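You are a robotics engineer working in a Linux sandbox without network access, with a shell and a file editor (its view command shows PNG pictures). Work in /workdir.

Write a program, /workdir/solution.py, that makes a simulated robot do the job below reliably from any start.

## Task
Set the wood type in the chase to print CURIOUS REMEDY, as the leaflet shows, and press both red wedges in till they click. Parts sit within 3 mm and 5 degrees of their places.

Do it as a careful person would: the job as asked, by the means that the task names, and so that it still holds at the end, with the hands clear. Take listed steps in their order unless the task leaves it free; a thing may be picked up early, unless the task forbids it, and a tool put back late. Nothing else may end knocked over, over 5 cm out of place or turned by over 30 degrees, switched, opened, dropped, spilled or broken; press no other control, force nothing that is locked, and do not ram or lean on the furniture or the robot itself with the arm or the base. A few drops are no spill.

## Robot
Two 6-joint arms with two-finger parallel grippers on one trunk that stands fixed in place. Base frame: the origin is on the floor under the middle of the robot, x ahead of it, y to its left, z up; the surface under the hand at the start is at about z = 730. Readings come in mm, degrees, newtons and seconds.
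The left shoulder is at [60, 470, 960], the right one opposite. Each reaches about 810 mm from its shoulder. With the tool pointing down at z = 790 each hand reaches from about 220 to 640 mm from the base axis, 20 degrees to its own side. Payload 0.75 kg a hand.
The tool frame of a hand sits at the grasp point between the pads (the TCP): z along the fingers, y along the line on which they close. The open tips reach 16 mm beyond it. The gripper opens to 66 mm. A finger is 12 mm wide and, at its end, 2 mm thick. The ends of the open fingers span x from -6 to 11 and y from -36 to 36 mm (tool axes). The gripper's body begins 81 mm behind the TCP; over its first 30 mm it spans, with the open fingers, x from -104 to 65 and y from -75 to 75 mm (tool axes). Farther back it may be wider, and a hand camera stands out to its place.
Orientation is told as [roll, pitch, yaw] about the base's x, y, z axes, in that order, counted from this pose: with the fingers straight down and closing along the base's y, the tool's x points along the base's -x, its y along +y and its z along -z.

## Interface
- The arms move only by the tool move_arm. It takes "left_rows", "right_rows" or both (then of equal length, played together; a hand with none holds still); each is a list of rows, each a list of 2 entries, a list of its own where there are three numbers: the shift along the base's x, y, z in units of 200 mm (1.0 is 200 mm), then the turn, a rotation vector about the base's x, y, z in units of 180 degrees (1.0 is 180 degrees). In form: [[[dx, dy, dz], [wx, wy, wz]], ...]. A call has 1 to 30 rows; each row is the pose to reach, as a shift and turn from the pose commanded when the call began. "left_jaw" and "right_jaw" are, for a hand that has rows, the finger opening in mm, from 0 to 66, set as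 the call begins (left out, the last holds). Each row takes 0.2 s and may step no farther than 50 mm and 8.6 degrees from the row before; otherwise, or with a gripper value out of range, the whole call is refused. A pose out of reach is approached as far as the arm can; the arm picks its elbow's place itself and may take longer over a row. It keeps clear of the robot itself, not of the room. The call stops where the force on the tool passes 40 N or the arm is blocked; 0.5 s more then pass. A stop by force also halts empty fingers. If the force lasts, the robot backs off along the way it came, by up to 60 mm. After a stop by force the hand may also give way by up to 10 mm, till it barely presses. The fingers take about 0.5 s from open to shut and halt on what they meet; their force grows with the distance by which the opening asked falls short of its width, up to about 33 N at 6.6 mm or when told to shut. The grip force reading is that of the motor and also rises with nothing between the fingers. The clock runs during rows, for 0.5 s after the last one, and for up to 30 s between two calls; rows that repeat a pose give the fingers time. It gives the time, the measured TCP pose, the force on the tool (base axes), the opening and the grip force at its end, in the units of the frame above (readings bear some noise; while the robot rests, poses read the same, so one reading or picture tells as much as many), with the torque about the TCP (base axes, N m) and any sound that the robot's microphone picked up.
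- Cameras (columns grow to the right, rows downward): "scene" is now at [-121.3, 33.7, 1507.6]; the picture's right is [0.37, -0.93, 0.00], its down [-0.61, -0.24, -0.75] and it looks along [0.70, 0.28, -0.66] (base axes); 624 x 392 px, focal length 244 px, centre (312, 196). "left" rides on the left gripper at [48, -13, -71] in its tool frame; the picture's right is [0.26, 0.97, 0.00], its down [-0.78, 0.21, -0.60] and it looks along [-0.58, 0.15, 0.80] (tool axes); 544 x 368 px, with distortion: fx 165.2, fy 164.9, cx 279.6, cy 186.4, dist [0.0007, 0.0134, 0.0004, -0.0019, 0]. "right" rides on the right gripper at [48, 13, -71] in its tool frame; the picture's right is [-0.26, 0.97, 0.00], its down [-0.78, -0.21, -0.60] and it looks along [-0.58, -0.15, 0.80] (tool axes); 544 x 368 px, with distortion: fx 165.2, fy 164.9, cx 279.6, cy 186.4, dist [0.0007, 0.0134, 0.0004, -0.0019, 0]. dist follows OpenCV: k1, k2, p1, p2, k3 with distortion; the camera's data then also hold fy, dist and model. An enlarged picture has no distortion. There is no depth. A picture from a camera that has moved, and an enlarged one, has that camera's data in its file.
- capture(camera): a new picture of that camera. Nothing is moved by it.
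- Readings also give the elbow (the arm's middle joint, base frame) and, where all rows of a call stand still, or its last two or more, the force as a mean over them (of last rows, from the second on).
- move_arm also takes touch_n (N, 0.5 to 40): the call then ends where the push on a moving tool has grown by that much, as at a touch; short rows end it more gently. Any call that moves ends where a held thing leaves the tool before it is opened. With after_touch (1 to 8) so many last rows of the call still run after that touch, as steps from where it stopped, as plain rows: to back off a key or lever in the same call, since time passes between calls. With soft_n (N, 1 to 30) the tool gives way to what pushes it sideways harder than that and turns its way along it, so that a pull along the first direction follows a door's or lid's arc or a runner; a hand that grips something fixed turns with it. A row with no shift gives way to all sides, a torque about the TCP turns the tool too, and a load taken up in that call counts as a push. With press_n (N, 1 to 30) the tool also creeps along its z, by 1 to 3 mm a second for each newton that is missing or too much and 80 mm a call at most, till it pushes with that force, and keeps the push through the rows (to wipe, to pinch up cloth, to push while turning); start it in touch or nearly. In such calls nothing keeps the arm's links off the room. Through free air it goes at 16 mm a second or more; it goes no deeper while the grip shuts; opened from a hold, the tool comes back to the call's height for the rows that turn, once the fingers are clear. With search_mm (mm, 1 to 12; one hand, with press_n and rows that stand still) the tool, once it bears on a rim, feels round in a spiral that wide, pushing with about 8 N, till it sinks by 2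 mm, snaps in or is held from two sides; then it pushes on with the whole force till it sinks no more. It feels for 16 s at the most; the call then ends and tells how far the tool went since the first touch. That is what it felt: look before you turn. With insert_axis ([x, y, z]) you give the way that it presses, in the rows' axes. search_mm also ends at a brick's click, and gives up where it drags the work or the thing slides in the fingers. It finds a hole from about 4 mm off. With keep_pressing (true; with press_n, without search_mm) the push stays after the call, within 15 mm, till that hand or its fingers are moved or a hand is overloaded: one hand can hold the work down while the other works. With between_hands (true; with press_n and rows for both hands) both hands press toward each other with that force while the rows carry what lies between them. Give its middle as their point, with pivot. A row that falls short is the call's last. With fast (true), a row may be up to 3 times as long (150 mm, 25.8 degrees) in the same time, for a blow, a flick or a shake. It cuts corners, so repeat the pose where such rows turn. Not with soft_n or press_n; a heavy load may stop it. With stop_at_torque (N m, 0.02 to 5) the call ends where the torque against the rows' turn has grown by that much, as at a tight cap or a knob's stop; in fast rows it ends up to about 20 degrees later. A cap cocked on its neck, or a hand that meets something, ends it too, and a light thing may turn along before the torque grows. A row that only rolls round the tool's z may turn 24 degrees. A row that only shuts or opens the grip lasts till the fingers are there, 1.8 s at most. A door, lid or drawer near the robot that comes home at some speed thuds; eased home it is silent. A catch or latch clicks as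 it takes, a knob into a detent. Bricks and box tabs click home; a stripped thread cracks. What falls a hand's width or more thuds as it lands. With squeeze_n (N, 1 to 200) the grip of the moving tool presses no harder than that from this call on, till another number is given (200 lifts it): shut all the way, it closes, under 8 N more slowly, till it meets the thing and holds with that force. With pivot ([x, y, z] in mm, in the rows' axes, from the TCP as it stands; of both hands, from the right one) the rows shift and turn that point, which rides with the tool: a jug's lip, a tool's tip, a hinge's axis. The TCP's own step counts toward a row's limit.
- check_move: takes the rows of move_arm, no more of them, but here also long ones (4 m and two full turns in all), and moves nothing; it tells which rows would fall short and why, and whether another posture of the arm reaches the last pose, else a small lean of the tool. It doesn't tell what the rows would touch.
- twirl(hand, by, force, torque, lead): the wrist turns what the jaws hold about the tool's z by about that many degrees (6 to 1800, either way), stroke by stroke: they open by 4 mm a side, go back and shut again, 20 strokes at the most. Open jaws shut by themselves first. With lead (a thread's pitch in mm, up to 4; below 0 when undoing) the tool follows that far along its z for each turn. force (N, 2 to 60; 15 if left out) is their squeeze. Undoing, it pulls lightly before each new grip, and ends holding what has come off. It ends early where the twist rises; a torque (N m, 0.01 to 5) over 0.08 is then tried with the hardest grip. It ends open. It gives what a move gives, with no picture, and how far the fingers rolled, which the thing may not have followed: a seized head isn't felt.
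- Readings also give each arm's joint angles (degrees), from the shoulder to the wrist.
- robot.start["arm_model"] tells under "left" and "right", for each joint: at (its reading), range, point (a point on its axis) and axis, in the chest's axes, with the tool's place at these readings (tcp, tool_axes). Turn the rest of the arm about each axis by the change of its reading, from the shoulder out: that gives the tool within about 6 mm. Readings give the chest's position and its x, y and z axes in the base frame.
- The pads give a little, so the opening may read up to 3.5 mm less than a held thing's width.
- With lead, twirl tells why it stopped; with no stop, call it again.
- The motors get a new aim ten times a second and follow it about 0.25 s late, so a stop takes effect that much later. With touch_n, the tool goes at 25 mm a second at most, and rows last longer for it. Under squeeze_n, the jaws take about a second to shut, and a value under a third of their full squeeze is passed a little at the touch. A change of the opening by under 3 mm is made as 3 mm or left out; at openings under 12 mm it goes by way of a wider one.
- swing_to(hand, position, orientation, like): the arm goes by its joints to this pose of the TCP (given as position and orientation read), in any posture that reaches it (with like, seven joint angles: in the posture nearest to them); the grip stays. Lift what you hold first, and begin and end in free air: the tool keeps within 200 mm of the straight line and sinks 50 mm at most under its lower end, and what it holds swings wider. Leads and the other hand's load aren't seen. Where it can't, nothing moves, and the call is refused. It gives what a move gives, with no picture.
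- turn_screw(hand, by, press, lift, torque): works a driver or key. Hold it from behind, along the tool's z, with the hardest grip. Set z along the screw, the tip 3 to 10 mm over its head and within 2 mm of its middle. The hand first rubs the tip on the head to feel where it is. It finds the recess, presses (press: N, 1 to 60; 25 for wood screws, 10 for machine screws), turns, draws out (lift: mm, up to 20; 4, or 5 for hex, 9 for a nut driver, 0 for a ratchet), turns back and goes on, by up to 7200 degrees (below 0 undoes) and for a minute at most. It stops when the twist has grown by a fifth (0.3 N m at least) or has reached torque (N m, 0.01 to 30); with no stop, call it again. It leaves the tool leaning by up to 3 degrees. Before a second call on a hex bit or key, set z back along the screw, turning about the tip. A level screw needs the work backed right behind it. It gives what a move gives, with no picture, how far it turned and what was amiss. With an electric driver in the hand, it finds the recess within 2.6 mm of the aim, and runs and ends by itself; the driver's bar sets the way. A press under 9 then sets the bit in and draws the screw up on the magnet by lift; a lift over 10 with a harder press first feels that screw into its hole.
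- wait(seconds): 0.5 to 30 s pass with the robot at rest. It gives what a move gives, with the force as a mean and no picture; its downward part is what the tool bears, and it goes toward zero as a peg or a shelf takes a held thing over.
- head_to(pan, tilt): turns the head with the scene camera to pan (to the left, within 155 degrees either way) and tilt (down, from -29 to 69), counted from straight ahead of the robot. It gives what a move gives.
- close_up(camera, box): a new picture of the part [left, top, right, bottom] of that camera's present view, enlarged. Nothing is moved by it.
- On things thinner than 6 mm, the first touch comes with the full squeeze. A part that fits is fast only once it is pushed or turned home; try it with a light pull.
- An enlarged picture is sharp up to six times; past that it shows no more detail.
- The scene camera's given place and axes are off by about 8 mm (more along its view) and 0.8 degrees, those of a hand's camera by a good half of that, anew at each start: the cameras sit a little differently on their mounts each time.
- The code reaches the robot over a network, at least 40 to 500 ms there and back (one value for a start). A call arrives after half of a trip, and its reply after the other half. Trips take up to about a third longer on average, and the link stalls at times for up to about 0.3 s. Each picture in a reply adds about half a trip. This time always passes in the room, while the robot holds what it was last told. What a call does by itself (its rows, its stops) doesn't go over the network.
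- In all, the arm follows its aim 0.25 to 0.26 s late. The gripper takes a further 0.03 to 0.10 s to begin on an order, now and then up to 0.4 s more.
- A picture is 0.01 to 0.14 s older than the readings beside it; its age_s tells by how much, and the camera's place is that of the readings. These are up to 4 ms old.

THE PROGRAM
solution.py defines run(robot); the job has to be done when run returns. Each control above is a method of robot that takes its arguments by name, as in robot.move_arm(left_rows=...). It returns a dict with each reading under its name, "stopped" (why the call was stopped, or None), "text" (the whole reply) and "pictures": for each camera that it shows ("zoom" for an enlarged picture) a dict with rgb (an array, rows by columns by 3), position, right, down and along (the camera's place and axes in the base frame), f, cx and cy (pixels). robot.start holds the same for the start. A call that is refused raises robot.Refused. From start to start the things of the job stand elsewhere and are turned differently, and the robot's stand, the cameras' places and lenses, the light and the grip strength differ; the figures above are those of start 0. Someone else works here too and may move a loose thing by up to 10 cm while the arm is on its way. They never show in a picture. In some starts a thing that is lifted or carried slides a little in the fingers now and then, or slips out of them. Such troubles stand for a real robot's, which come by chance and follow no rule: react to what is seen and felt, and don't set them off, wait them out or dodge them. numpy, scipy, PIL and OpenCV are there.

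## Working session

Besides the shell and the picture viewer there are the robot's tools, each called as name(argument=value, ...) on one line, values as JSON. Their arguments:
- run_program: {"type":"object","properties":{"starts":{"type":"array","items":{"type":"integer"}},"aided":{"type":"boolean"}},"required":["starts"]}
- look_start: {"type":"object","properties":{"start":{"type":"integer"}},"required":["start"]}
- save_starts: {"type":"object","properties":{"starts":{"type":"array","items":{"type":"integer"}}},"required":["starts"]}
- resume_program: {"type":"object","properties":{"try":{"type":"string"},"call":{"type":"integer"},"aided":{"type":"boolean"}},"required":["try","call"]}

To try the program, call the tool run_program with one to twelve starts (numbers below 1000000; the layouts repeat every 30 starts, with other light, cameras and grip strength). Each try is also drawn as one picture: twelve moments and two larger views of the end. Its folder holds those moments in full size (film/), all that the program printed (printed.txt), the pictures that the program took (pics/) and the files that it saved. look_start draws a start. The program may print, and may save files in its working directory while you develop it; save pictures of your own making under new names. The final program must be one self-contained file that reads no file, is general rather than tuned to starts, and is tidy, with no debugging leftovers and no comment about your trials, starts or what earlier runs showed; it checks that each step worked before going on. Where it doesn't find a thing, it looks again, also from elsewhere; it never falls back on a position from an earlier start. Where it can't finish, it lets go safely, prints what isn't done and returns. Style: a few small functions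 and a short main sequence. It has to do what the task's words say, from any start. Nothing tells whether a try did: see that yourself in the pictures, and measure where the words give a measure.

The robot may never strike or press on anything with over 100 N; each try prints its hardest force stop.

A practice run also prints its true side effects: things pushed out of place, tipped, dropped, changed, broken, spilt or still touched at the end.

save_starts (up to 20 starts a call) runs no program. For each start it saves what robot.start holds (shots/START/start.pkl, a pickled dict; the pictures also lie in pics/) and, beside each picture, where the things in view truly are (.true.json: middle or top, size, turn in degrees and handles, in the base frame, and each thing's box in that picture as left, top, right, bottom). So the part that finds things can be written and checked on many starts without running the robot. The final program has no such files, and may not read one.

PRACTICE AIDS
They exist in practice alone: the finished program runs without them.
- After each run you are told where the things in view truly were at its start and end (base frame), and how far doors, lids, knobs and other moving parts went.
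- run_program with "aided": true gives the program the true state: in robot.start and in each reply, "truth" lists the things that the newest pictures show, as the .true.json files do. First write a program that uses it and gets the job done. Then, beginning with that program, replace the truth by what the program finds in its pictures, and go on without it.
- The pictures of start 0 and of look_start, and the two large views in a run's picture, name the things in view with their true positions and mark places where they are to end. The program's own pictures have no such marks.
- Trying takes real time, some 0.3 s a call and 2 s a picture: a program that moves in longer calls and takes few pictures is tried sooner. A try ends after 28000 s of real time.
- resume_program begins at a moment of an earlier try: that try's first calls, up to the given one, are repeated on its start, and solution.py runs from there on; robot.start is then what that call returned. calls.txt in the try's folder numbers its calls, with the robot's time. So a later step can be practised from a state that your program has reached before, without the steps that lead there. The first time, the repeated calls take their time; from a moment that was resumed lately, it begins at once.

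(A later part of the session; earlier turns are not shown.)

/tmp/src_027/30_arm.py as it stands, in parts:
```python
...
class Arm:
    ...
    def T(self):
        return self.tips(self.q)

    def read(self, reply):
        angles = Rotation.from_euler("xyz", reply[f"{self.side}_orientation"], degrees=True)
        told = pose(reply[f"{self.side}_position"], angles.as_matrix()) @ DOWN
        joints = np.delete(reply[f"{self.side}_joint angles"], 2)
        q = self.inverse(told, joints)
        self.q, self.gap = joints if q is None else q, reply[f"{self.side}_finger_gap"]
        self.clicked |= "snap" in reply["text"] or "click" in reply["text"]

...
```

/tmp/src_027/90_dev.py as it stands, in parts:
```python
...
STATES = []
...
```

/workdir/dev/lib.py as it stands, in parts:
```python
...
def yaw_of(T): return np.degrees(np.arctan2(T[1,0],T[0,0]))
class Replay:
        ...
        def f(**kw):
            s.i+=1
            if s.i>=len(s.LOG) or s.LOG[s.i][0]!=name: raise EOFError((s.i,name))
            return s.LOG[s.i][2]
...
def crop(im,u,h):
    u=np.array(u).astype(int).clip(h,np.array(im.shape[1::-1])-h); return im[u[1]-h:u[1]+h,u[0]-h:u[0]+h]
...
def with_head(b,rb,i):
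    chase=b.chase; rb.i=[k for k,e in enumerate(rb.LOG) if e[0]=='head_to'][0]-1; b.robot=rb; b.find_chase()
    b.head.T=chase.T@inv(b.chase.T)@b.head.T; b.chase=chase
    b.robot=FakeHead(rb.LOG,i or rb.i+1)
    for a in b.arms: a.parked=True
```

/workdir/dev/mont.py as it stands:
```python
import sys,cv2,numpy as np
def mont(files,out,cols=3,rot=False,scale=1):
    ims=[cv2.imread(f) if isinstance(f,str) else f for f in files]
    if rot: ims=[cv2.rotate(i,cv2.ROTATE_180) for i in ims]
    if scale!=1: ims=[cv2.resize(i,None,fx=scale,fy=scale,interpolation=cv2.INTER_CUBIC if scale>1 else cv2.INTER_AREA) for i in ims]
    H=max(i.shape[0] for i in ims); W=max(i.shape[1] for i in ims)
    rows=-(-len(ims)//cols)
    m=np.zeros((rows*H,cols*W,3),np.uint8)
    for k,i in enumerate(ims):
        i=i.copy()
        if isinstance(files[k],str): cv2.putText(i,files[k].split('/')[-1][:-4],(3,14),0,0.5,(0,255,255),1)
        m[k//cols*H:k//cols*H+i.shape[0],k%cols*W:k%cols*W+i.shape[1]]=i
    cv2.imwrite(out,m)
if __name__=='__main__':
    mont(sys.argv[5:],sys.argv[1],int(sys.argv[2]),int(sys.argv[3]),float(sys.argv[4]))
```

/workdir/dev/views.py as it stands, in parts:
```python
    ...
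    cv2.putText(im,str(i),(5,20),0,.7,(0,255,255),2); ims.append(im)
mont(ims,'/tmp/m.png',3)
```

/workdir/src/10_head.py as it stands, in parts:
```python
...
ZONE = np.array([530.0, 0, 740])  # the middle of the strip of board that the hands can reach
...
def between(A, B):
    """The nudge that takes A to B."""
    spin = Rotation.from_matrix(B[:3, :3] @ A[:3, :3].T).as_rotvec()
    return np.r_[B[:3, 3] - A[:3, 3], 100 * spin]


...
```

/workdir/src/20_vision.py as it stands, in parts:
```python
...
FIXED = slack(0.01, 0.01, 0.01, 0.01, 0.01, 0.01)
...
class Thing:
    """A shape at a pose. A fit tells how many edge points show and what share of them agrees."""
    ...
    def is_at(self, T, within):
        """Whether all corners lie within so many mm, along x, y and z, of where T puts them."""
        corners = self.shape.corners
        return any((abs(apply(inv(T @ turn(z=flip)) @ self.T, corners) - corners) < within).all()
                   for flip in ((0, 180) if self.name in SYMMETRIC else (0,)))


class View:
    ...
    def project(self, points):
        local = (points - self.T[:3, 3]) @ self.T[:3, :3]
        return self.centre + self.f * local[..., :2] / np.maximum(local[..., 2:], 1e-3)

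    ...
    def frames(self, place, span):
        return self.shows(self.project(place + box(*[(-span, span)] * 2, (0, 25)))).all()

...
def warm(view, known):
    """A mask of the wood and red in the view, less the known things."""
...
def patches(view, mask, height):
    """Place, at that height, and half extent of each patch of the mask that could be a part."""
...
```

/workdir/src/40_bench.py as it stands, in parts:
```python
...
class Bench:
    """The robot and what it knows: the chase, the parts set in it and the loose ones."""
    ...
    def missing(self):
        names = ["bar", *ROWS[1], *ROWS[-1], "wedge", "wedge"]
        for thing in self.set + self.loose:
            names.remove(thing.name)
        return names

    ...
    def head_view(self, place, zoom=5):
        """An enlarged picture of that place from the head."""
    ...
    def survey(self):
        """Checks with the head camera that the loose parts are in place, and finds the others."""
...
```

```bash
cd /workdir && cat src/40_bench.py src/50_plan.py
```

```text
# ---------------------------------------------------------------- keeping track of the parts

SEATED = (3, 6, 3.5)  # how far a part's corners may seem to lie from their places


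class Bench:
    """The robot and what it knows: the chase, the parts set in it and the loose ones."""

    def __init__(self, robot):
        self.robot = robot
        self.arms = [Arm(robot, "left"), Arm(robot, "right")]
        self.chase = self.head = self.outline = None
        self.loose, self.set = [], []

    @property
    def level(self):
        return self.chase.T[2, 3]

    @property
    def things(self):
        return [self.chase, *self.set, *self.loose]

    def besides(self, thing):
        return [other for other in self.things if other is not thing]

    def missing(self):
        names = ["bar", *ROWS[1], *ROWS[-1], "wedge", "wedge"]
        for thing in self.set + self.loose:
            names.remove(thing.name)
        return names

    def park(self, arm):
        """Takes a hand up and aside, clear of the work and of the head's view."""
        home = shift(290, 580 * np.sign(arm.points[1, 1]), 1000) @ DOWN
        if not arm.parked:
            rise = [Stop(shift(z=800 - arm.T[2, 3]) @ arm.T)] if arm.T[2, 3] < 790 else []
            arm.move(*rise, Stop(home, 40))
        arm.parked = True

    def clear_for(self, arm):
        self.park(next(other for other in self.arms if other is not arm))

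    def head_view(self, place, zoom=5):
        """An enlarged picture of that place from the head."""
        size = np.array(self.head.hidden.shape[::-1])
        middle = np.clip(self.head.project(place), size / zoom / 2, size - size / zoom / 2)
        part = np.r_[middle - size / zoom / 2, middle + size / zoom / 2].round().astype(int)
        view = view_of(self.robot.close_up(camera="scene", box=part.tolist())["pictures"]["zoom"])
        view.T = self.head.T
        return view

    def find_chase(self):
        """Finds the chase, which from then on fixes the head's pose and the board's level."""
        for pan in (0, 30, -30):
            self.robot.head_to(pan=pan, tilt=45)
            self.head = view_of(self.robot.capture(camera="scene")["pictures"]["scene"])
            rough = best_guess(self.head, "chase", ZONE, 450)[1][:3, 3]
            view = self.head_view(rough)
            chase = Thing("chase", best_guess(view, "chase", rough, 15)[1],
                          slack(5, 5, 4, 0.01, 0.01, 5))
            view.slack = slack(8, 8, 8, 1.4, 1.4, 1.4)
            if fit(view, [chase], (), 20, 0.85) > 0.55:
                self.chase, self.head.T, chase.slack = chase, view.T, FIXED
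                return
        raise Mishap("the chase was not found")

    def view_on(self, views, place, span):
        """One of the views that shows all within span of the place, else a new one."""
        for view in views:
            if view.frames(place, span):
                return view
        views.append(self.head_view(place))
        return views[-1]

    def add_strays(self, views):
        """Adds missing parts that stand on the board, the surest first. Tells if there were any."""
        spots, found, count = [], [], len(self.loose)
        for view in views:
            spots += patches(view, warm(view, self.set + self.loose), self.level + 12)
        spots.sort(key=lambda spot: -spot[1])
        for k, (place, span) in enumerate(spots):
            if span > 16 and all(norm(place - other) + span > wide + 6 for other, wide in spots[:k]):
                place, names = np.r_[place[:2], self.level], set(self.missing())
                view = self.view_on(views, place, min(span + 10, 60))
                found += candidates(view, names - {"bar"}, place, span - 10, self.things)
                if span > 70 and "bar" in names:
                    view = self.view_on(views, place, 130)
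                    found += candidates(view, ["bar"], place, 50, self.things)
        for score, thing in sorted(found, key=lambda pair: -pair[0]):
            if score > SURE and thing.name in self.missing():
                under = relief_map(self.things, -3)(apply(thing.T, thing.shape.points))
                if under.max() < self.level + 1:
                    self.loose.append(thing)
        return len(self.loose) > count

    def gone(self, things, views):
        """Those of the things that the head does not see where they are thought to be."""
        for thing in list(things):
            trial = Thing(thing.name, thing.T, ROUGH)
            view = self.view_on(views, thing.T[:3, 3], thing.shape.radius)
            score = rate(view, trial, self.besides(thing), 3)
            note("gone?", thing.name, score, between(thing.T, trial.T))
            if score < SURE or not trial.is_at(thing.T, SEATED):
                yield thing
            elif not trial.is_at(thing.T, 2):
                thing.T, thing.slack = trial.T, ROUGH

    def survey(self):
        """Checks with the head camera that the loose parts are in place, and finds the others."""
        for arm in self.arms:
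            self.park(arm)
        views = [self.head_view(ZONE + (0, y, 0)) for y in range(-480, 481, 240)]
        for thing in self.gone(self.loose, views):
            self.loose.remove(thing)
        for rows in ((), (-180, 220)):
            if self.missing():
                views += [self.head_view(ZONE + (x, y, 0))
                          for x in rows for y in range(-480, 721, 300)]
            while self.missing() and self.add_strays(views):
                pass
        for name in self.missing():
            self.search(name, views)
        for arm, y in itertools.product(self.arms, (0, 220, 440)):
            if self.missing():
                place = ZONE + (0, y * np.sign(arm.points[1, 1]), 60)
                for view in self.look_from(arm, place, [0]):
                    self.search(self.missing()[0], [view])

    def search(self, name, views):
        """Examines places where the views show something like the missing part, the nearest first."""
        kind, tried = kind_of(SHAPES[name].solids[0][1]), []
        spots = [(place, view) for view in views for place, span in patches(
            view, evidence(view, self.things)[1][kind] > 0.3, self.level + 20) if span > 7]
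        for place, view in sorted(spots, key=lambda spot: norm((spot[0] - ZONE) * (1, 0.2, 0))):
            if len(tried) < 3 and all(norm(place - other) > 25 for other in tried):
                score, guess = locate([view], name, place, self.things, 200)
                note("guess", name, score, guess.middle)
                if score > 0.45:
                    tried.append(place)
                    if self.examine(guess):
                        return

    def look_from(self, arm, place, yaws):
        """Views of the place from the hand, turned by each of these angles that it can."""
        x, y, _ = place - arm.points[1]
        outward, views = pose(place) @ turn(z=np.degrees(np.arctan2(y, x))) @ turn(y=-15), []
        self.clear_for(arm)
        for yaw in yaws:
            with suppress(Mishap):
                arm.move(Stop(outward @ turn(z=yaw) @ shift(-45, 0, 65) @ DOWN, 35), jaw=66)
                views.append(self.look(arm))
        return views

    def examine(self, guess):
        """Looks at a part from all sides, and adds it as it lies. Tells whether it was there."""
        for arm in self.arms:
            self.park(arm)
        views = [self.head_view(guess.middle)]
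        for arm in sorted(self.arms, key=lambda arm: norm(guess.middle - arm.points[1])):
            if len(views) < 4:
                views += self.look_from(arm, guess.middle, (-150, -80, 0, 80, 150))
        score, thing = locate(views, guess.name, guess.middle, self.things)
        note("examined", guess.name, len(views), score, thing.middle, thing.T[:3, 2], thing.T[:3, 0])
        if score > 0.4:
            thing.fallen = True
            self.loose.append(thing)
        return score > 0.4

    def look(self, arm):
        """Takes a picture from the hand, and corrects by it the arm and the standing parts."""
        view, slopes = arm.snap(NEAR), arm.camera_slopes()
        view.slack = slopes @ arm.covariance @ slopes.T
        held = [arm.held] if arm.held else []
        standing = {thing: thing.T for thing in self.besides(arm.held)}
        for thing in held:
            thing.T = arm.T @ inv(arm.grip)
        if len(visible_edges(view, list(standing), held)[0]) < (80 if held else 40):
            view.slack = FIXED
            return view
        share = fit(view, list(standing), held, tries=16)
        for thing, T in standing.items():
            if share < 0.35 or thing.shown < 25 or thing.agrees < 0.45:
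                thing.T = T
            elif thing is not self.chase:
                thing.slack = KNOWN
        if share < 0.35:
            raise Mishap(f"the {arm.side} hand's picture does not fit")
        arm.learn(view)
        view.T, view.slack = arm.T @ arm.mount, FIXED
        return view

    def calibrate(self, arm):
        """Looks at the parts near the arm from a safe height, to learn most of its errors."""
        for thing in sorted(self.loose, key=lambda thing: norm(thing.middle - arm.points[1]))[:3]:
            x, y, _ = thing.middle - arm.points[1]
            above = pose(thing.middle + (0, 0, 75)) @ turn(z=np.degrees(np.arctan2(y, x)))
            with suppress(Mishap):
                arm.move(Stop(above @ turn(y=-10) @ DOWN, 35))
                self.look(arm)
                break
        self.park(arm)

    def measure(self, view, thing, spread):
        """Fits one part in a hand's view, more widely if need be. Tells whether it was found."""
        best, wide = Thing(thing.name, thing.T, spread), Thing(thing.name, thing.T, 9 * spread)
        if fit(view, [best], self.besides(thing), tries=8) < 0.6:
            if fit(view, [wide], self.besides(thing), tries=20) > best.agrees + 0.15:
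                best = wide
        thing.agrees = best.agrees
        if best.agrees > 0.3:
            thing.T = best.T
        return best.agrees > 0.3


# ---------------------------------------------------------------- choosing grips and routes

DEPTH = 5.5  # how far the finger ends reach below a part's top
HOVER = 45.0  # how far parts are lifted
Leg = namedtuple("Leg", "cost thing arm grip width opening goal last")


class Grips:
    """Ways to hold a part: poses of the finger ends in its frame, with their widths and costs."""

    def __init__(self, name, rests=(0,)):
        shape, rows, bar = SHAPES[name], {}, name == "bar"
        lying = [shape.lying(spin) for spin in RESTS]
        for rest, yaw, along, lean, roll in itertools.product(
                rests, (90, -90) if bar else (90, -90, 0, 180), (45, 95) if bar else (0,),
                range(-25, 51, 5), range(-15 if bar else -20, 16 if bar else 21, 5)):
            size = abs(RESTS[rest][:3, :3]) @ shape.size
            width = size[0] if abs(yaw) == 90 else size[1]
            opening = round(width) + (16 if roll == 0 else 12)
            depth = DEPTH + width / 2 * np.tan(np.radians(abs(roll))) + max(0, abs(lean) - 25) / 8
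            T = (shift(0, -along * np.sign(yaw), size[2] - depth - 3 * bar)
                 @ turn(z=yaw) @ turn(x=roll) @ turn(y=-lean) @ DOWN)
            shell = hand_shell(opening)
            T[2, 3] += max(0, 0.2 - apply(T, shell)[:, 2].min())
            plain = abs(yaw) == 90 and along < 50
            cost = (lean / 25) ** 2 + (roll / 8) ** 2 + (not plain) + 0.3 * (lean < 0)
            if T[2, 3] < size[2] - 4:
                T = inv(lying[rest]) @ T
                rows[rest, yaw, along, lean, roll] = (
                    T, width, opening, apply(T, shell), cost,
                    plain and rest == roll == 0 and -20 <= lean <= 30)
        keys = [key for key in rows if (*key[:4], 0) in rows]
        (self.poses, self.widths, self.openings, self.shells, self.costs,
         self.for_setting) = map(np.array, zip(*[rows[key] for key in keys]))
        # Once it is lifted, the pads square a part up: then it is held without the roll.
        self.squared = [keys.index((*key[:4], 0)) for key in keys]


@cache
def hand_shell(gap):
    """Points on the outside of the open fingers and on the underside of the hand."""
    ends = np.array([finger(gap, side).reshape(2, 4, 3) for side in (-1, 1)])
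    fingers = [(1 - s) * ends[:, 0] + s * ends[:, 1] for s in (0, 0.15, 0.3, 0.5, 1)]
    return np.vstack([np.reshape(fingers, (-1, 3)), box((-22, 22), range(-75, 76, 30), (-94,)),
                      box((45, 62), (-25, 0, 25), (-87,)),
                      box((-109, -85, -60), (-30, 0, 30), (-92,))])


def bumps(points, height):
    return (points[..., 2] < height(points)).any(-1)


def grip_costs(bench, grips, T, height=None):
    """For each arm and grip, how awkward it is with the part at T; infinite if it cannot be."""
    tools, costs = T @ grips.poses, []
    for arm in bench.arms:
        foot, _ = arm.frames(arm.errors)
        wrists = tools[:, :3, 3] - HAND * tools[:, :3, 2] - apply(foot, arm.points[1])
        bend = np.degrees(np.arccos(np.minimum(norm(wrists, axis=1) / SPAN, 1)))
        slope = np.degrees(np.arcsin(wrists[:, 2] / norm(wrists, axis=1)))
        outward = (tools[:, :2, 2] * wrists[:, :2]).sum(1) / norm(wrists[:, :2], axis=1)
        droop = np.degrees(np.arctan2(-tools[:, 2, 2], outward))
        # Degrees to spare at the elbow, the shoulder and the wrist.
        spare = np.min([bend - 9, slope + bend + arm.errors[7] - 10.5, slope - bend + droop - 14], 0)
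        costs.append(np.where(spare > 0, np.maximum(0, 8 - spare) ** 2 / 16, np.inf))
    costs = np.array(costs)
    if height:
        usable = np.flatnonzero(np.isfinite(costs).any(0))
        costs[:, usable[bumps(apply(T, grips.shells[usable]), height)]] = np.inf
    return costs


def free_spots(bench, thing, rest, height):
    """Poses among the parts, on the bare board, at which this part can be put down that way."""
    x, y, _ = abs(RESTS[rest][:3, :3]) @ thing.shape.size / 2 + 8
    outline = box(np.linspace(-x, x, 7), np.linspace(-y, y, 7 + int(y / 5)), (0,))
    lying = thing.shape.lying(RESTS[rest])
    for x, y in itertools.product(range(300, 700, 20), range(-400, 600, 25)):
        for yaw in range(0, 360, 45) if (bench.outline @ (x, y, 1)).max() < -5 else ():
            T = shift(x, y, bench.level) @ turn(z=yaw)
            if height(apply(T, outline)).max() < bench.level + 1:
                yield T @ lying


def route(bench, thing, seat):
    """The next leg of a part's best way to its seat. Other legs turn it over or pass it on."""
    rests = (0, 1, 3) if thing.rest == 3 else {0, thing.rest}
    grips = Grips(thing.name, rests)
    height, *tighter = [relief_map(bench.besides(thing), margin, margin - 2)
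                        for margin in (4, 2, 1)]
    seats = [seat, seat @ turn(z=180)] if thing.name in SYMMETRIC else [seat]
    start = grips.costs + np.min([12 * k + grip_costs(bench, grips, thing.T, room)
                                  for k, room in enumerate([height, *tighter])], 0)
    finish = [np.where(grips.for_setting, grip_costs(bench, grips, T), np.inf) for T in seats]
    goals, costs = seats, np.array(finish)
    if thing.fallen or (start + costs).min() > 5:
        spots = [T for rest in rests for T in free_spots(bench, thing, rest, height)]
        there = np.array([grip_costs(bench, grips, T, height) for T in spots])
        there = there.reshape(-1, *start.shape)
        for _ in range(1 + len(rests)):
            onward = 3 + (there + grips.costs + costs.min(0)).min((1, 2))
            goals = seats + spots
            costs = np.r_[finish, there[..., grips.squared] + onward[:, None, None]]
    ways = np.array([between(thing.T, goal) for goal in goals])
    toil = norm(ways[:, :3], axis=1) / 300 + abs(ways[:, 5]) * (thing.shape.size[1] / 1500) ** 2
    total = start + costs + toil[:, None, None]
    if thing.fallen:  # it goes by way of the board, where its face is read again
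        total[:len(seats)] = np.inf
    for index in np.argsort(total, axis=None)[:300]:
        g, a, k = np.unravel_index(index, total.shape)
        ends = [shift(z=z) @ T for z in (0, HOVER)
                for T in (thing.T @ grips.poses[k], goals[g] @ grips.poses[grips.squared[k]])]
        if total[g, a, k] < np.inf and all(bench.arms[a].solve(T) is not None for T in ends):
            return Leg(total[g, a, k], thing, bench.arms[a], grips.poses[k], grips.widths[k],
                       grips.openings[k], goals[g], g < len(seats))
    return None


def spots_at_hand(bench, arm):
    """As long as the arm holds a part: free spots where it can put it down, the nearest first."""
    if arm.held is None:
        return
    thing, height = arm.held, relief_map(bench.besides(arm.held))
    thing.T = here = arm.T @ inv(arm.grip)
    spots, tried = free_spots(bench, thing, thing.rest, height), []
    for T in sorted(spots, key=lambda T: norm(between(here, T))):
        if arm.held is None or arm.gap < 8:
            return
        shell = apply(arm.grip, hand_shell(round(arm.gap) + 13))
        T = shift(z=max(0, bench.level - apply(T, shell)[:, 2].min())) @ T
        fresh = all(norm(T[:3, 3] - place) > 24 for place in tried)
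        if fresh and not bumps(apply(shift(z=3) @ T, shell), height) and all(
                arm.solve(shift(z=z) @ T @ arm.grip) is not None for z in (-1, HOVER)):
            tried.append(T[:3, 3])
            yield T
```

```bash
cd /workdir && cat src/60_job.py src/90_dev.py; cat dev/lib.py dev/margins.py dev/drop_test.py
```

```text
# ---------------------------------------------------------------- handling the parts


def note(*words):
    pass


def approach(bench, leg):
    """Takes the open hand over the part and looks. Tells whether it is right above it."""
    arm, thing = leg.arm, leg.thing
    bench.clear_for(arm)
    arm.move(Stop(shift(z=HOVER) @ thing.T @ leg.grip, 35), jaw=leg.opening)
    bench.look(arm)
    note("find", thing.name, int(thing.shown), thing.agrees)
    if thing.agrees < 0.45 and not thing.fallen:
        bench.survey()
        if thing in bench.loose:  # the head sees it there, but the hand does not
            bench.loose.remove(thing)
            bench.examine(thing)
        return False
    return norm(between(arm.T, shift(z=HOVER) @ thing.T @ leg.grip)[:3]) < 7


def pick(leg):
    """Grips the part and lifts it."""
    arm, thing = leg.arm, leg.thing
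    grasp = thing.T @ leg.grip
    arm.move(Stop(shift(z=14) @ grasp, 12), Stop(grasp, 4))
    note("down", between(grasp, arm.T))
    if between(grasp, arm.T)[2] > 5:
        raise Mishap(f"the fingers did not get down beside the {thing.name}")
    arm.settle(grasp, (3, 3, 1.5))
    grip = inv(thing.T) @ arm.T
    across = np.round(grip[:3, 1])
    spin = 100 * np.cross(grip[:3, 1], across)
    arm.held, arm.grip = thing, nudge(grip, np.r_[-across * (across @ grip[:3, 3]), spin])
    arm.move(Stop(shift(z=HOVER) @ arm.T, 10), jaw=0, pause=4)
    note("lifted", arm.gap, between(leg.grip, arm.grip))
    if not -5 < arm.gap - leg.width < 6:
        raise Mishap(f"the fingers do not hold the {thing.name}")


def carry(arm, *stops):
    """Takes the held part through the stops."""
    arm.move(*[stop._replace(T=stop.T @ arm.grip) for stop in stops])
    if arm.gap < 8:
        raise Mishap(f"the {arm.held.name} has slipped out of the fingers")


def check_grip(bench, arm):
    """Measures how the held part sits between the fingers."""
    view, thing = bench.look(arm), arm.held
    thing.T = arm.T @ inv(arm.grip)
    if not bench.measure(view, thing, arm.play()):
        raise Mishap(f"the {thing.name} sits askew in the fingers")
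    grip = inv(thing.T) @ arm.T
    note("grip", between(arm.grip, grip), thing.agrees)
    if thing.name == "bar":  # its ends are too far off to show a slide along it
        grip[1, 3] = arm.grip[1, 3]
    arm.grip = grip
    if grip[2, 3] < thing.shape.size[2] - 12:
        raise Mishap(f"the {thing.name} has slid up between the fingers")


def offset(arm, goal):
    """The nudge from the goal to the held part."""
    return between(goal, arm.T @ inv(arm.grip))


def let_go(arm):
    arm.held.T, arm.held = arm.T @ inv(arm.grip), None
    arm.move(Stop(shift(z=10) @ arm.T, 4), Stop(shift(z=HOVER) @ arm.T, 14),
             jaw=arm.gap + 13, pause=3)


def lower(arm, goal, within=8):
    """Lowers the held part till it stands at the goal, and lets go."""
    thing = arm.held
    carry(arm, Stop(shift(z=10) @ goal, 12), Stop(shift(z=-1) @ goal, 3, (0, 0, -1.5)))
    note("put", offset(arm, goal))
    if offset(arm, goal)[2] > within:
        carry(arm, Stop(shift(z=HOVER) @ goal))
        raise Mishap(f"something lies where the {thing.name} was to be put")
    let_go(arm)
    thing.T, thing.slack = pose((*thing.T[:2, 3], goal[2, 3]), goal[:3, :3]), VAGUE


def put_down(bench, leg):
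    """Puts the held part on the board, for the other hand or for another grip."""
    carry(leg.arm, Stop(shift(z=HOVER) @ leg.goal))
    bench.look(leg.arm)
    lower(leg.arm, leg.goal)
    if leg.thing.fallen:
        bench.loose.remove(leg.thing)
        return bench.survey()
    bench.look(leg.arm)
    note("stands", between(leg.goal, leg.thing.T), leg.thing.agrees)
    leg.thing.slack = ROUGH


def way_in(leg, seat, side, attempt):
    """Stops that rest a part on the rim, one edge low, and slide it till it drops into its seat.

    Further stops wiggle it along its row. Each attempt starts from a slightly different place.
    """
    flip = inv(seat) @ leg.goal

    def stop(x, y, z, pace, force=(0, 0, 0), spin=(0, 0, 0)):
        T = seat @ shift(side * x, y, z) @ turn(spin[0], -side * spin[1], spin[2]) @ flip
        return Stop(T, pace, seat[:3, :3] @ np.multiply(force, (side, 1, 1)))

    if leg.thing.name == "bar":
        end = np.sign(leg.grip[1, 3] * flip[1, 1])
        y, tilt = end * (-2.5, -0.5, -4.5, 1.5)[attempt], (0.5 * end, 11, 0)
        return [stop(4.5, y, 39, 25, spin=tilt), stop(4.5, y, 20, 6, spin=tilt),
                stop(4.5, y, 7.5, 3, (0, 0, -3), tilt),
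                stop(4.5, y + 4 * end, 7, 1.5, (0, 4 * end, -3), tilt),
                stop(-1, end, 6, 1.2, (-3, 1.5 * end, -4), tilt),
                stop(-0.5, 0, -1, 2, (-2, 0, -4))], []
    y, tilt = (1.5 if leg.thing.name == "wedge" else 6) + (0, 2, -1, 4)[attempt], (0, 3, 0)
    return ([stop(5, y, 39, 25, spin=tilt), stop(5, y, 28, 8, spin=tilt),
             stop(5, y, 8, 4, (0, 0, -1), tilt), stop(-1.5, y, 6, 1.5, (-2, 0, -2), tilt),
             stop(0, y, -1, 2.5, (0, 0, -3)), stop(0, -1, -1, 2, (0, -2, -1))],
            [stop(0, -1, -1, 2, (0, -5, -3), (0, 0, yaw)) for yaw in (-2, 2, -1, 1, 0)])


def insert(bench, leg, seat, side):
    """Sets the held part in the chase, and lets go once it is felt to be down."""
    arm, name = leg.arm, leg.thing.name
    for attempt in range(4):
        (hover, near, *inward), wiggles = way_in(leg, seat, side, attempt)
        carry(arm, hover)
        check_grip(bench, arm)
        carry(arm, near)
        if name in ("bar", "wedge"):
            arm.settle(near.T @ arm.grip, (2, 1, 3))
        note("near", offset(arm, leg.goal))
        carry(arm, *inward)
        note("home", offset(arm, leg.goal))
        x, y, z, _, _, yaw = offset(arm, leg.goal)
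        straight = name != "bar" or max(abs(x), abs(yaw)) < 3
        if straight and z < {"wedge": 9, "bar": 2}.get(name, 3):
            if name in SORTS and y > 1.5:
                carry(arm, *wiggles)
                note("wiggled", offset(arm, leg.goal))
            return let_go(arm)
        arm.move(Stop(shift(z=25) @ arm.T, 6))
    raise Mishap(f"the {name} does not go down into the chase")


def check_seat(bench, leg):
    """Looks where the part has come to lie."""
    thing = leg.thing
    thing.T, thing.slack = leg.goal, KNOWN
    if thing.name == "bar":  # only the head sees both of its ends
        return bench.survey()
    seen = bench.measure(bench.look(leg.arm), thing, slack(1.5, 2, 2, 3, 3, 3))
    note("left", between(leg.goal, thing.T), thing.agrees, seen)
    if not seen:
        raise Mishap(f"the {thing.name} does not show in its place")
    thing.slack = TOSSED


def press(bench, wedge, seat):
    """Presses on the wedge with shut fingers, harder and harder. Tells whether it has clicked."""
    grips = Grips("wedge")
    costs = grip_costs(bench, grips, wedge.T) + np.where(grips.for_setting, grips.costs, np.inf)
    a, k = np.unravel_index(costs.argmin(), costs.shape)
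    arm, axes = bench.arms[a], (wedge.T @ grips.poses[k])[:3, :3]
    top, home = [pose(apply(T, (0, 0, wedge.shape.size[2])), axes) for T in (wedge.T, seat)]
    if not arm.clicked:
        bench.clear_for(arm)
        arm.move(Stop(shift(z=HOVER) @ top, 35), jaw=0)
        bench.look(arm)
        arm.move(Stop(shift(z=7) @ top, 10))
        arm.settle(shift(z=7) @ top, (3, 1.2, 3))
        for force in (8, 13, 18, 22):
            if not arm.clicked:
                arm.move(Stop(home, 3, (0, 0, -force)))
                note("press", force, between(home, arm.T), arm.clicked)
        arm.move(Stop(shift(z=HOVER) @ top, 10))
    return arm.clicked


def free_hands(bench):
    """Puts down any part that is still held, on a free spot nearby, and parks the hands."""
    for arm in bench.arms:
        for within, spot in zip((8, 8, 8, 8, np.inf), spots_at_hand(bench, arm)):
            with suppress(Mishap):
                carry(arm, Stop(shift(z=HOVER) @ spot))
                lower(arm, spot, within)
        arm.held = None
        bench.park(arm)


def seats():
    """Each part in the leaflet's order, with its seat in the chase and the side of its row."""
    yield "bar", shift(z=FLOOR), 1
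    for side, names in ROWS.items():
        edge = -INNER_Y
        for name in names:
            width = SORTS[name][0]
            yield name, shift(side * ROW_X, edge + width / 2, FLOOR), side
            edge += width
    for side in ROWS:
        yield "wedge", shift(side * ROW_X, INNER_Y - 8.5, FLOOR), side


def advance(bench, name, seat, side):
    """Takes a part of that name one leg on its way. Tells whether one is in the seat by then."""
    if name in bench.missing():
        raise Mishap(f"the {name} was not found")
    parts = [thing for thing in bench.loose if thing.name == name]
    parts = [thing for thing in parts if thing.T[2, 3] > bench.level + 2] or parts
    for thing in parts:
        if (thing.is_at(seat, SEATED) if name != "wedge" else
                thing.is_at(seat, (4, 6, 10)) and press(bench, thing, seat)):
            thing.T = min(seat, seat @ turn(z=180), key=lambda T: norm(between(T, thing.T)))
            thing.slack = KNOWN
            bench.loose.remove(thing)
            bench.set.append(thing)
            return True
    legs = [leg for leg in (route(bench, thing, seat) for thing in parts) if leg]
    if not legs:
        raise Mishap(f"the {name} cannot be gripped where it lies")
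    leg = min(legs, key=lambda leg: leg.cost)
    note("LEG", name, leg.arm.side, leg.cost, leg.thing.T[:3, 3], "->", leg.goal[:3, 3], (leg.thing.T @ leg.grip)[:3, 2])
    if approach(bench, leg):
        pick(leg)
        if leg.last:
            insert(bench, leg, seat, side)
            check_seat(bench, leg)
        else:
            put_down(bench, leg)
    return False


def set_part(bench, name, seat, side):
    """Brings a part of that name to its seat, and starts afresh after each mishap."""
    troubles, afresh = [], False
    for arm in bench.arms:
        arm.clicked = False
    for _ in range(20):
        try:
            if afresh:
                free_hands(bench)
                bench.survey()
                note("missing", bench.missing())
            afresh = False
            if advance(bench, name, seat, side):
                return
        except (Mishap, bench.robot.Refused) as mishap:
            note("MISHAP", mishap)
            troubles, afresh = troubles + [str(mishap)], True
            if troubles.count(troubles[-1]) > 4:
                break
    raise Mishap(troubles[-1] if afresh else f"the {name} does not stay in its place")


def run(robot):
    bench = Bench(robot)
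    try:
        for arm in bench.arms:
            bench.park(arm)
            arm.find_fingers()
        bench.find_chase()
        bench.survey()
        note("missing", bench.missing())
        corners = np.vstack([apply(thing.T, thing.shape.corners) for thing in bench.things])
        bench.outline = ConvexHull(corners[:, :2]).equations
        for arm in reversed(bench.arms):
            bench.calibrate(arm)
            note("calibrated", arm.errors)
        for name, seat, side in seats():
            set_part(bench, name, bench.chase.T @ seat, side)
        free_hands(bench)
        astray = [thing.name for thing in bench.gone(bench.set[1:], [])]  # the rows hide the bar
        if astray:
            raise Mishap(f"these do not show in their places: {', '.join(astray)}")
        print("Both rows are set and both wedges have clicked.")
    except (Mishap, robot.Refused) as mishap:
        note("END", mishap)
        unset = [thing.name for thing in bench.loose] + bench.missing()
        print(f"Not finished: {mishap}. Not set: {', '.join(unset) or 'nothing'}.")
        with suppress(Mishap, robot.Refused):
            free_hands(bench)




# ================================================================ development only
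import pickle, time, traceback, sys
np.set_printoptions(precision=1, suppress=True, linewidth=200)
LOG, NOTES, BENCH = [], [], []
class Logged:
    def __init__(s, robot): s.robot = robot; s.start = robot.start; s.Refused = robot.Refused; LOG.append(('start', {}, robot.start))
    def __getattr__(s, name):
        def f(**kw):
            r = getattr(s.robot, name)(**kw); LOG.append((name, kw, r)); return r
        return f
def note(*words):
    NOTES.append('%4d ' % (len(LOG) - 1) + ' '.join('%.2f' % w if isinstance(w, float) else str(w) for w in words))
_look, _init, _run = Bench.look, Bench.__init__, run
STATES = []
def _snap(b, tag):
    STATES.append((len(LOG) - 1, tag, [(t.name, t.T, t.shown, t.agrees, t in b.set) for t in b.things if t], [(a.q, a.errors, a.mount, a.gap, a.T) for a in b.arms]))
def look(self, arm, *a, **k):
    try: return _look(self, arm, *a, **k)
    finally: _snap(self, arm.side)
SENDS = []
_send = Arm.send
def send(self, aims, jaw=None):
    q0, a0 = self.q, self.aim
    try: return _send(self, aims, jaw)
    finally: SENDS.append((len(LOG) - 1, self.side, sys._getframe(1).f_code.co_name, q0, a0, np.array(aims), self.q, 0, self.T, self.held and self.held.name, sys._getframe(1).f_locals.get('force')))
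Arm.send = send
def init(self, robot): _init(self, robot); BENCH.append(self)
Bench.look, Bench.__init__ = look, init
def run(robot):
    t0 = time.process_time()
    try: _run(Logged(robot))
    except Exception:
        NOTES.append(traceback.format_exc()); print('CRASH', traceback.format_exc()[-300:])
    _snap(BENCH[0], 'end')
    NOTES.append('cpu %.0f' % (time.process_time() - t0))
    open('notes.txt', 'w').write('\n'.join(NOTES) + '\n')
    pickle.dump((LOG, STATES), open('log.pkl', 'wb')); pickle.dump(SENDS, open('sends.pkl', 'wb'))
import sys,glob,pickle,time
sys.path.insert(0,'/workdir/dev')
for _f in sorted(glob.glob('/workdir/src/[0-8]*.py')): exec(compile(open(_f).read(),_f,'exec'))
from mont import mont
np.set_printoptions(precision=2,suppress=True,linewidth=170)
def draw(view,things,scale=1,reach=2):
    owner,own,px,n,a,b=visible_edges(view,things)
    im=view.image.clip(0,255).astype('u1')[:,:,::-1].copy(); im[view.hidden>0]//=2; im[view.hidden>0,0]+=50
    im=cv2.resize(im,None,fx=scale,fy=scale,interpolation=cv2.INTER_CUBIC)
    if len(px)==0: return im
    pl,sc=find_edges(view,px,n,a,b,reach); k=np.arange(len(px)),(sc/(1+pl**2)).argmax(1); off,ok=pl[k],sc[k]>0
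    for u,o,e in zip(px,ok,abs(off)):
        cv2.circle(im,tuple(np.round(((u+.5)*scale-.5)*16).astype(int)),10,(0,255,0) if o and e<.7 else (0,255,255) if o else (0,0,255),-1,cv2.LINE_AA,4)
    return im
def pic_of(e): return list(e[2]['pictures'].values())[0]
def yaw_of(T): return np.degrees(np.arctan2(T[1,0],T[0,0]))
class Replay:
    class Refused(Exception): pass
    def __init__(s,run):
        s.LOG,s.STATES=pickle.load(open(run+'/log.pkl','rb')); s.start=s.LOG[0][2]; s.i=0
    def __getattr__(s,name):
        def f(**kw):
            s.i+=1
            if s.i>=len(s.LOG) or s.LOG[s.i][0]!=name: raise EOFError((s.i,name))
            return s.LOG[s.i][2]
        return f
def last_run(): return sorted(glob.glob('/workdir/runs/*'))[-1]
def load(run):
    LOG,STATES=pickle.load(open(run+'/log.pkl','rb')); return LOG,{s[0]:s for s in STATES if s[1]!='end'}
def state_view(LOG,S,i):
    v=view_of(pic_of(LOG[i])); _,side,things,arms=S[i]; q,err,mount,gap,T=arms[side=='right']; v.T=T@mount; v.tips=T; v.gap=gap
    for s,body in itertools.product((-1,1),(False,True)): v.cover(v.hidden,apply(T,finger(gap,s,body)),3)
    return v,[Thing(n,T) for n,T,*_ in things]
def crop(im,u,h):
    u=np.array(u).astype(int).clip(h,np.array(im.shape[1::-1])-h); return im[u[1]-h:u[1]+h,u[0]-h:u[0]+h]
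def bench_at(run,i):
    rb=Replay(run); b=Bench(rb); st=[s for s in rb.STATES if s[0]<=i]; _,_,things,arms=st[-1]
    b.chase=Thing('chase',things[0][1],FIXED); b.set=[Thing(n,T) for n,T,_,_,s in things[1:] if s]; b.loose=[Thing(n,T) for n,T,_,_,s in things[1:] if not s]
    for a,x in zip(b.arms,arms): a.q,a.errors,a.mount,a.gap=x[:4]
    c=np.vstack([apply(T,SHAPES[n].corners) for n,T,*_ in st[0][2]]); b.outline=ConvexHull(c[:,:2]).equations
    return rb,b
class FakeHead:
    """Serves head close-ups from a mosaic of the logged ones that follow call i."""
    def __init__(s,LOG,i):
        s.full=[pic_of(e) for e in LOG if e[0]=='capture'][0]; s.n=0
        s.big=cv2.resize(s.full['rgb'],None,fx=5,fy=5,interpolation=cv2.INTER_CUBIC)
        while not(LOG[i][0]=='close_up' and LOG[i][1]['camera']=='scene'): i+=1
        while i<len(LOG) and LOG[i][0]=='close_up':
            p=pic_of(LOG[i]); k=5*s.full['f']/p['f']
            M=np.array([[k,0,5*s.full['cx']-.5-k*(p['cx']-.5)],[0,k,5*s.full['cy']-.5-k*(p['cy']-.5)]])
            cv2.warpAffine(p['rgb'],M,s.big.shape[1::-1],s.big,cv2.INTER_CUBIC,cv2.BORDER_TRANSPARENT); i+=1
    def close_up(s,camera,box):
        s.n+=1; l,t,r,b=[5*x for x in box]; p=dict(s.full); p.pop('dist',None)
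        p.update(rgb=s.big[t:b,l:r].copy(),f=5*p['f'],cx=5*p['cx']-l,cy=5*p['cy']-t); return {'pictures':{'zoom':p}}
def with_head(b,rb,i):
    chase=b.chase; rb.i=[k for k,e in enumerate(rb.LOG) if e[0]=='head_to'][0]-1; b.robot=rb; b.find_chase()
    b.head.T=chase.T@inv(b.chase.T)@b.head.T; b.chase=chase
    b.robot=FakeHead(rb.LOG,i or rb.i+1)
    for a in b.arms: a.parked=True
exec(open('/workdir/dev/lib.py').read())
K=float(sys.argv[1]); runs=sys.argv[2:]
_c=candidates; ALL=[]
def candidates(*a):
    r=list(_c(*a)); ALL.extend(r); return r
for run in runs:
    rb,b=bench_at(run,0) if False else (None,None)
    rb=Replay(run); st=rb.STATES[0]; ref=[Thing(n,T) for n,T,*_ in st[2]]
    b=Bench(rb); b.chase=Thing('chase',ref[0].T,FIXED); with_head(b,rb,0); ALL.clear(); t0=time.time()
    b.survey()
    right={}; wrong=[]
    for sc,t in ALL:
        m=[r for r in ref if r.name==t.name and t.is_at(r.T,6)]
        if m: right[m[0]]=max(right.get(m[0],0),sc)
        else:
            near=[r for r in ref[1:] if norm(r.middle-t.middle)<15]
            wrong.append((sc,t.name,near[0] if near else None))
    marg=sorted((right.get(r,0)-sc,n,r.name) for sc,n,r in wrong if r)
    lo=sorted((v,k.name) for k,v in right.items())[:2]; st=sorted((sc,n) for sc,n,r in wrong if not r)[-1:]
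    print(run[-7:],len(right),'missing',b.missing(),'low',['%.2f %s'%x for x in lo],'margin',['%.2f %s/%s'%x for x in marg[:2]],'stray',['%.2f %s'%x for x in st],'%.0fs'%(time.time()-t0),flush=True)

# ================================================================ practice test: let parts fall
_insert, DROPPED, LOST = insert, set(), []
def insert(bench, leg, seat, side):
    arm, name = leg.arm, leg.thing.name
    key = tuple(seat[:2, 3].round())
    rng = np.random.default_rng(int(1000 * abs(arm.q.sum())))
    if key not in DROPPED:
        DROPPED.add(key)
        if rng.uniform() < (0.5 if name in ('wedge', 'bar') else 0.25):
            (hover, near, *_), _ = way_in(leg, seat, side, 0)
            share = rng.choice([0, 0, 0.1, 0.2, rng.uniform(0.1, 0.9)])
            here = arm.T @ inv(arm.grip)
            T = nudge(hover.T, share * between(hover.T, here))
            T = shift(*rng.normal(0, 4, 2), rng.uniform(-9, 0) * (share == 0)) @ T @ turn(*rng.normal(0, 4, 3))
            carry(arm, Stop(shift(z=10) @ T), Stop(T)); arm.move(Stop(arm.T), jaw=62, pause=3); arm.held = None
            note('DROP', name, (inv(seat) @ T)[:3, 3]); LOST.append(name)
            raise Mishap('dropped on purpose')
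    return _insert(bench, leg, seat, side)
_survey = Bench.survey
def survey(self):
    _survey(self)
    if LOST:
        note('survey', [(t.name, int(t.rest), t.middle.round().tolist(), round(float(np.degrees(np.arccos(t.T[2, 2].clip(-1, 1))))), round(float(t.agrees), 2)) for t in self.loose if t.name == LOST[-1]])
        truth = [t for e in LOG[-6:] for t in e[2].get('truth') or [] if (' %s ' % LOST[-1].lower()) in ' ' + t['name'].lower() + ' ']
        note('truth', sorted({(t['name'], tuple(t['centre']), t['tilt']) for t in truth[-3:]}))
    _snap(self, 'head')
Bench.survey = survey
```

```bash
cd /workdir && cat > dev/margins.py <<'E'
exec(open('/workdir/dev/lib.py').read())
runs=sys.argv[1:]
_c=candidates; ALL=[]
def candidates(*a):
    r=list(_c(*a)); ALL.extend(r); return r
Bench.search=lambda s,*a: None
Bench.look_from=lambda s,*a: []
for run in runs:
    rb=Replay(run); st=rb.STATES[0]; ref=[Thing(n,T) for n,T,*_ in st[2]]
    b=Bench(rb); b.chase=Thing('chase',ref[0].T,FIXED); with_head(b,rb,0); ALL.clear(); t0=time.time()
    b.survey()
    right={}; wrong=[]
    for sc,t in ALL:
        m=[r for r in ref if r.name==t.name and t.is_at(r.T,6)]
        if m: right[m[0]]=max(right.get(m[0],(0,0)),(sc,t.agrees))
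        else:
            near=[r for r in ref[1:] if norm(r.middle-t.middle)<15]
            wrong.append((sc,t.name,near[0] if near else None))
    marg=sorted((right.get(r,(0,))[0]-sc,n,r.name) for sc,n,r in wrong if r)
    lo=sorted((*v,k.name) for k,v in right.items())[:3]; st=sorted((sc,n) for sc,n,r in wrong if not r)[-1:]
    print(run[-7:],len(right),'missing',b.missing(),'low',['%.2f(%.2f) %s'%x for x in lo],'margin',['%.2f %s/%s'%x for x in marg[:2]],'stray',['%.2f %s'%x for x in st],'%.0fs'%(time.time()-t0),flush=True)
E
export OMP_NUM_THREADS=1 OPENBLAS_NUM_THREADS=1; (python3 dev/margins.py runs/025_start49 runs/025_start45 & python3 dev/margins.py runs/025_start46 runs/025_start47; wait); ls runs | tr '\n' ' '
```

```text
start46 18 missing [] low ['1.14(0.78) E', '1.14(0.77) I', '1.18(0.53) bar'] margin ['0.20 O/D', '0.22 R/E'] stray ['0.74 wedge'] 83s
start49 17 missing ['C'] low ['1.00(0.72) star', '1.01(0.73) E', '1.03(0.69) Y'] margin ['0.15 R/E', '0.20 D/E'] stray ['0.71 wedge'] 94s
start47 18 missing [] low ['1.12(0.81) I', '1.15(0.63) wedge', '1.17(0.79) E'] margin ['0.18 O/D', '0.21 S/S'] stray ['0.78 wedge'] 90s
start45 18 missing [] low ['1.14(0.85) E', '1.20(0.88) I', '1.20(0.87) Y'] margin ['0.21 R/E', '0.24 S/S'] stray ['0.81 wedge'] 98s
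002_start1 004_start0 005_start0 006_start0 007_start0 008_start0 008_start1 008_start2 009_start0 010_start0 011_start0 011_start1 012_start0 013_start0 014_start0 015_start0 016_start0 017_start0 018_start0 019_start0 020_start3 020_start4 020_start5 020_start6 021_start10 021_start11 021_start12 021_start13 021_start14 021_start7 021_start8 021_start9 022_start12 022_start15 022_start16 022_start17 022_start18 022_start19 022_start20 022_start21 022_start7 022_start8 023_start32 023_start33 023_start34 023_start35 023_start36 023_start37 023_start38 023_start39 023_start40 023_start41 023_start42 023_start43 024_start12 024_start34 024_start36 024_start41 024_start42 024_start43 025_start44 025_start45 025_start46 025_start47 025_start48 025_start49 025_start50 025_start51 025_start52 025_start53 025_start54 025_start55 026_start44 026_start45 026_start46 026_start47 026_start49 026_start52 027_start44 027_start45 027_start46 027_start47 027_start49 027_start52 027_start53 027_start55 
```

```bash
cd /workdir && cat > /tmp/t1.py <<'E'
exec(open('/workdir/dev/lib.py').read())
run='runs/025_start49'
rb=Replay(run); st=rb.STATES[0]; ref=[Thing(n,T) for n,T,*_ in st[2]]
b=Bench(rb); b.chase=Thing('chase',ref[0].T,FIXED); with_head(b,rb,0)
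views = [b.head_view(ZONE + (0, y, 0)) for y in range(-480, 481, 240)]
C=[t for t in ref if t.name=='C'][0]; print(C.T[:3,3], yaw_of(C.T))
ims=[]
for v in views:
    m=warm(v,[])
    print([(p.round(),round(s,1)) for p,s in patches(v,m,b.level+12)])
    if v.frames(C.T[:3,3],20):
        u=v.project(C.middle)
        ims+= [cv2.resize(crop(v.image.astype('u1')[:,:,::-1],u,90),None,fx=3,fy=3), cv2.resize(crop(np.dstack([m*255]*3),u,90),None,fx=3,fy=3)]
        for sc,t in candidates(v,['C','O','D'],np.r_[C.T[:2,3],b.level],10,[b.chase]): print(sc,t.name,t.agrees,between(C.T,t.T))
cv2.imwrite('/tmp/m.png',np.hstack(ims))
E
python3 /tmp/t1.py
```

```text
Traceback (most recent call last):
  File "/tmp/t1.py", line 6, in <module>
    C=[t for t in ref if t.name=='C'][0]; print(C.T[:3,3], yaw_of(C.T))
      ~~~~~~~~~~~~~~~~~~~~~~~~~~~~~~~^^^
IndexError: list index out of range
```

View /tmp/m.png

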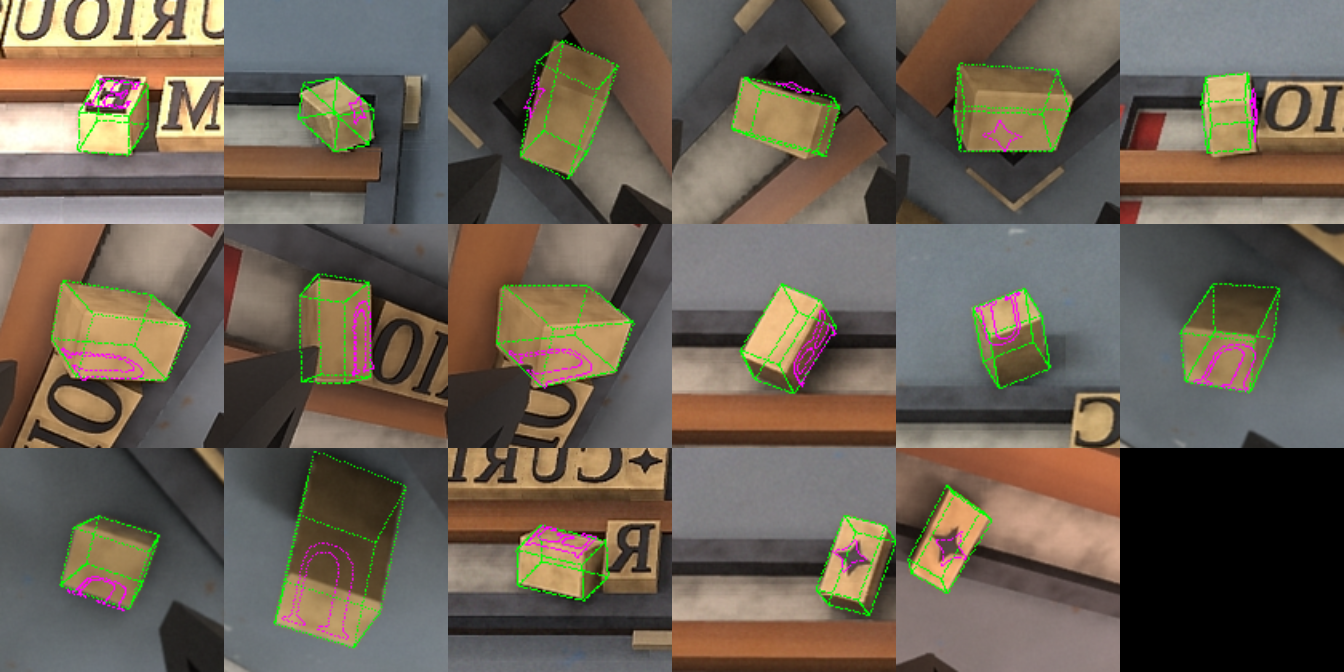

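```bash
cd /workdir && head -20 runs/025_start49/notes.txt; grep -n "missing\|MISHAP" runs/025_start49/notes.txt; grep -c . runs/025_start49/notes.txt; grep "missing" runs/02[357]_*/notes.txt | grep -v "\[\]" | head -40; ls runs/025_start49
```

```text
  28 missing ['C']
  33 calibrated [ 3.6 19.2 -6.7 -0.6 -0.4  0.7  1.2  0.2 -1.3 -0.7 -1.3  0.5 -0.1  0.1  0.1  0.3 -0.   0.1]
  36 calibrated [-9.  16.5 -3.6  1.1 -0.3  0.  -0.  -0.4  0.3 -3.  -0.6 -2.1  0.1  0.2  0.  -0.1 -0.2  0.3]
  36 LEG bar left 2.41 [622.1 226.5 739.8] -> [492.3 218.3 745.7] [ 0.  -0.4 -0.9]
  38 find bar 229 1.00
  39 down [ 0.   1.1 -1.1  0.6  0.4 -0.2]
  40 lifted 18.90 [ 0.   1.1 -1.1  0.6  0.  -0. ]
  42 grip [-0.   0.4 -0.2 -0.1  0.   0.2] 0.77
  44 near [  3.4  -1.3  18.6   1.7 -18.8  -0.2]
  45 home [-1.   1.8 -0.3  0.8 -0.4 -0.8]
  47 left [-0.4 -0.   0.2 -0.2 -0.   0.1] 0.97 True
  47 LEG star left 1.10 [599.8 395.7 739.8] -> [522.9 125.1 745.7] [-0.  -0.2 -1. ]
  49 find star 93 0.94
  50 down [-1.  -0.1 -0.1 -0.  -0.3 -0.6]
  51 lifted 34.80 [ 0.   0.2 -0.1  0.   0.  -0. ]
  53 grip [ 0.1  0.2 -2.   1.3 -0.  -0.2] 0.49
  54 near [ 4.8  7.  28.   0.5 -4.9 -0.1]
  55 home [ 0.6 -0.8  0.6 -0.3 -0.   0.5]
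  57 left [-0.4  0.4  1.5 -0.5 -0.1  1.3] 0.78 True
  63 LEG C left 2.94 [529.8  43.9 739.8] -> [522.3 148.1 745.7] [ 0.  -0.5 -0.9]
1:  28 missing ['C']
201
runs/023_start41/notes.txt: 355 missing ['wedge']
runs/023_start41/notes.txt: 387 missing ['wedge']
runs/023_start41/notes.txt: 419 missing ['wedge']
runs/023_start41/notes.txt: 451 missing ['wedge']
runs/023_start41/notes.txt: 483 missing ['wedge']
runs/023_start42/notes.txt:  56 missing ['bar'] False
runs/023_start42/notes.txt:  91 missing ['bar']
runs/023_start42/notes.txt: 126 missing ['bar']
runs/023_start42/notes.txt: 161 missing ['bar']
runs/023_start42/notes.txt: 196 missing ['bar']
runs/025_start45/notes.txt: 250 missing ['D']
runs/025_start45/notes.txt: 286 missing ['D']
runs/025_start45/notes.txt: 321 missing ['D']
runs/025_start45/notes.txt: 356 missing ['D']
runs/025_start45/notes.txt: 392 missing ['D']
runs/025_start49/notes.txt:  28 missing ['C']
runs/025_start52/notes.txt:  65 missing ['star']
runs/025_start52/notes.txt: 101 missing ['star']
runs/025_start52/notes.txt: 137 missing ['star']
runs/025_start52/notes.txt: 173 missing ['star']
runs/025_start52/notes.txt: 209 missing ['star']
runs/027_start46/notes.txt:  97 missing ['R']
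runs/027_start49/notes.txt: 263 missing ['E']
runs/027_start49/notes.txt: 297 missing ['E']
runs/027_start49/notes.txt: 330 missing ['E']
runs/027_start49/notes.txt: 363 missing ['E']
runs/027_start49/notes.txt: 396 missing ['E']
calls.txt
film
film.png
log.pkl
notes.txt
pics
printed.txt
sends.pkl
solution.py
```

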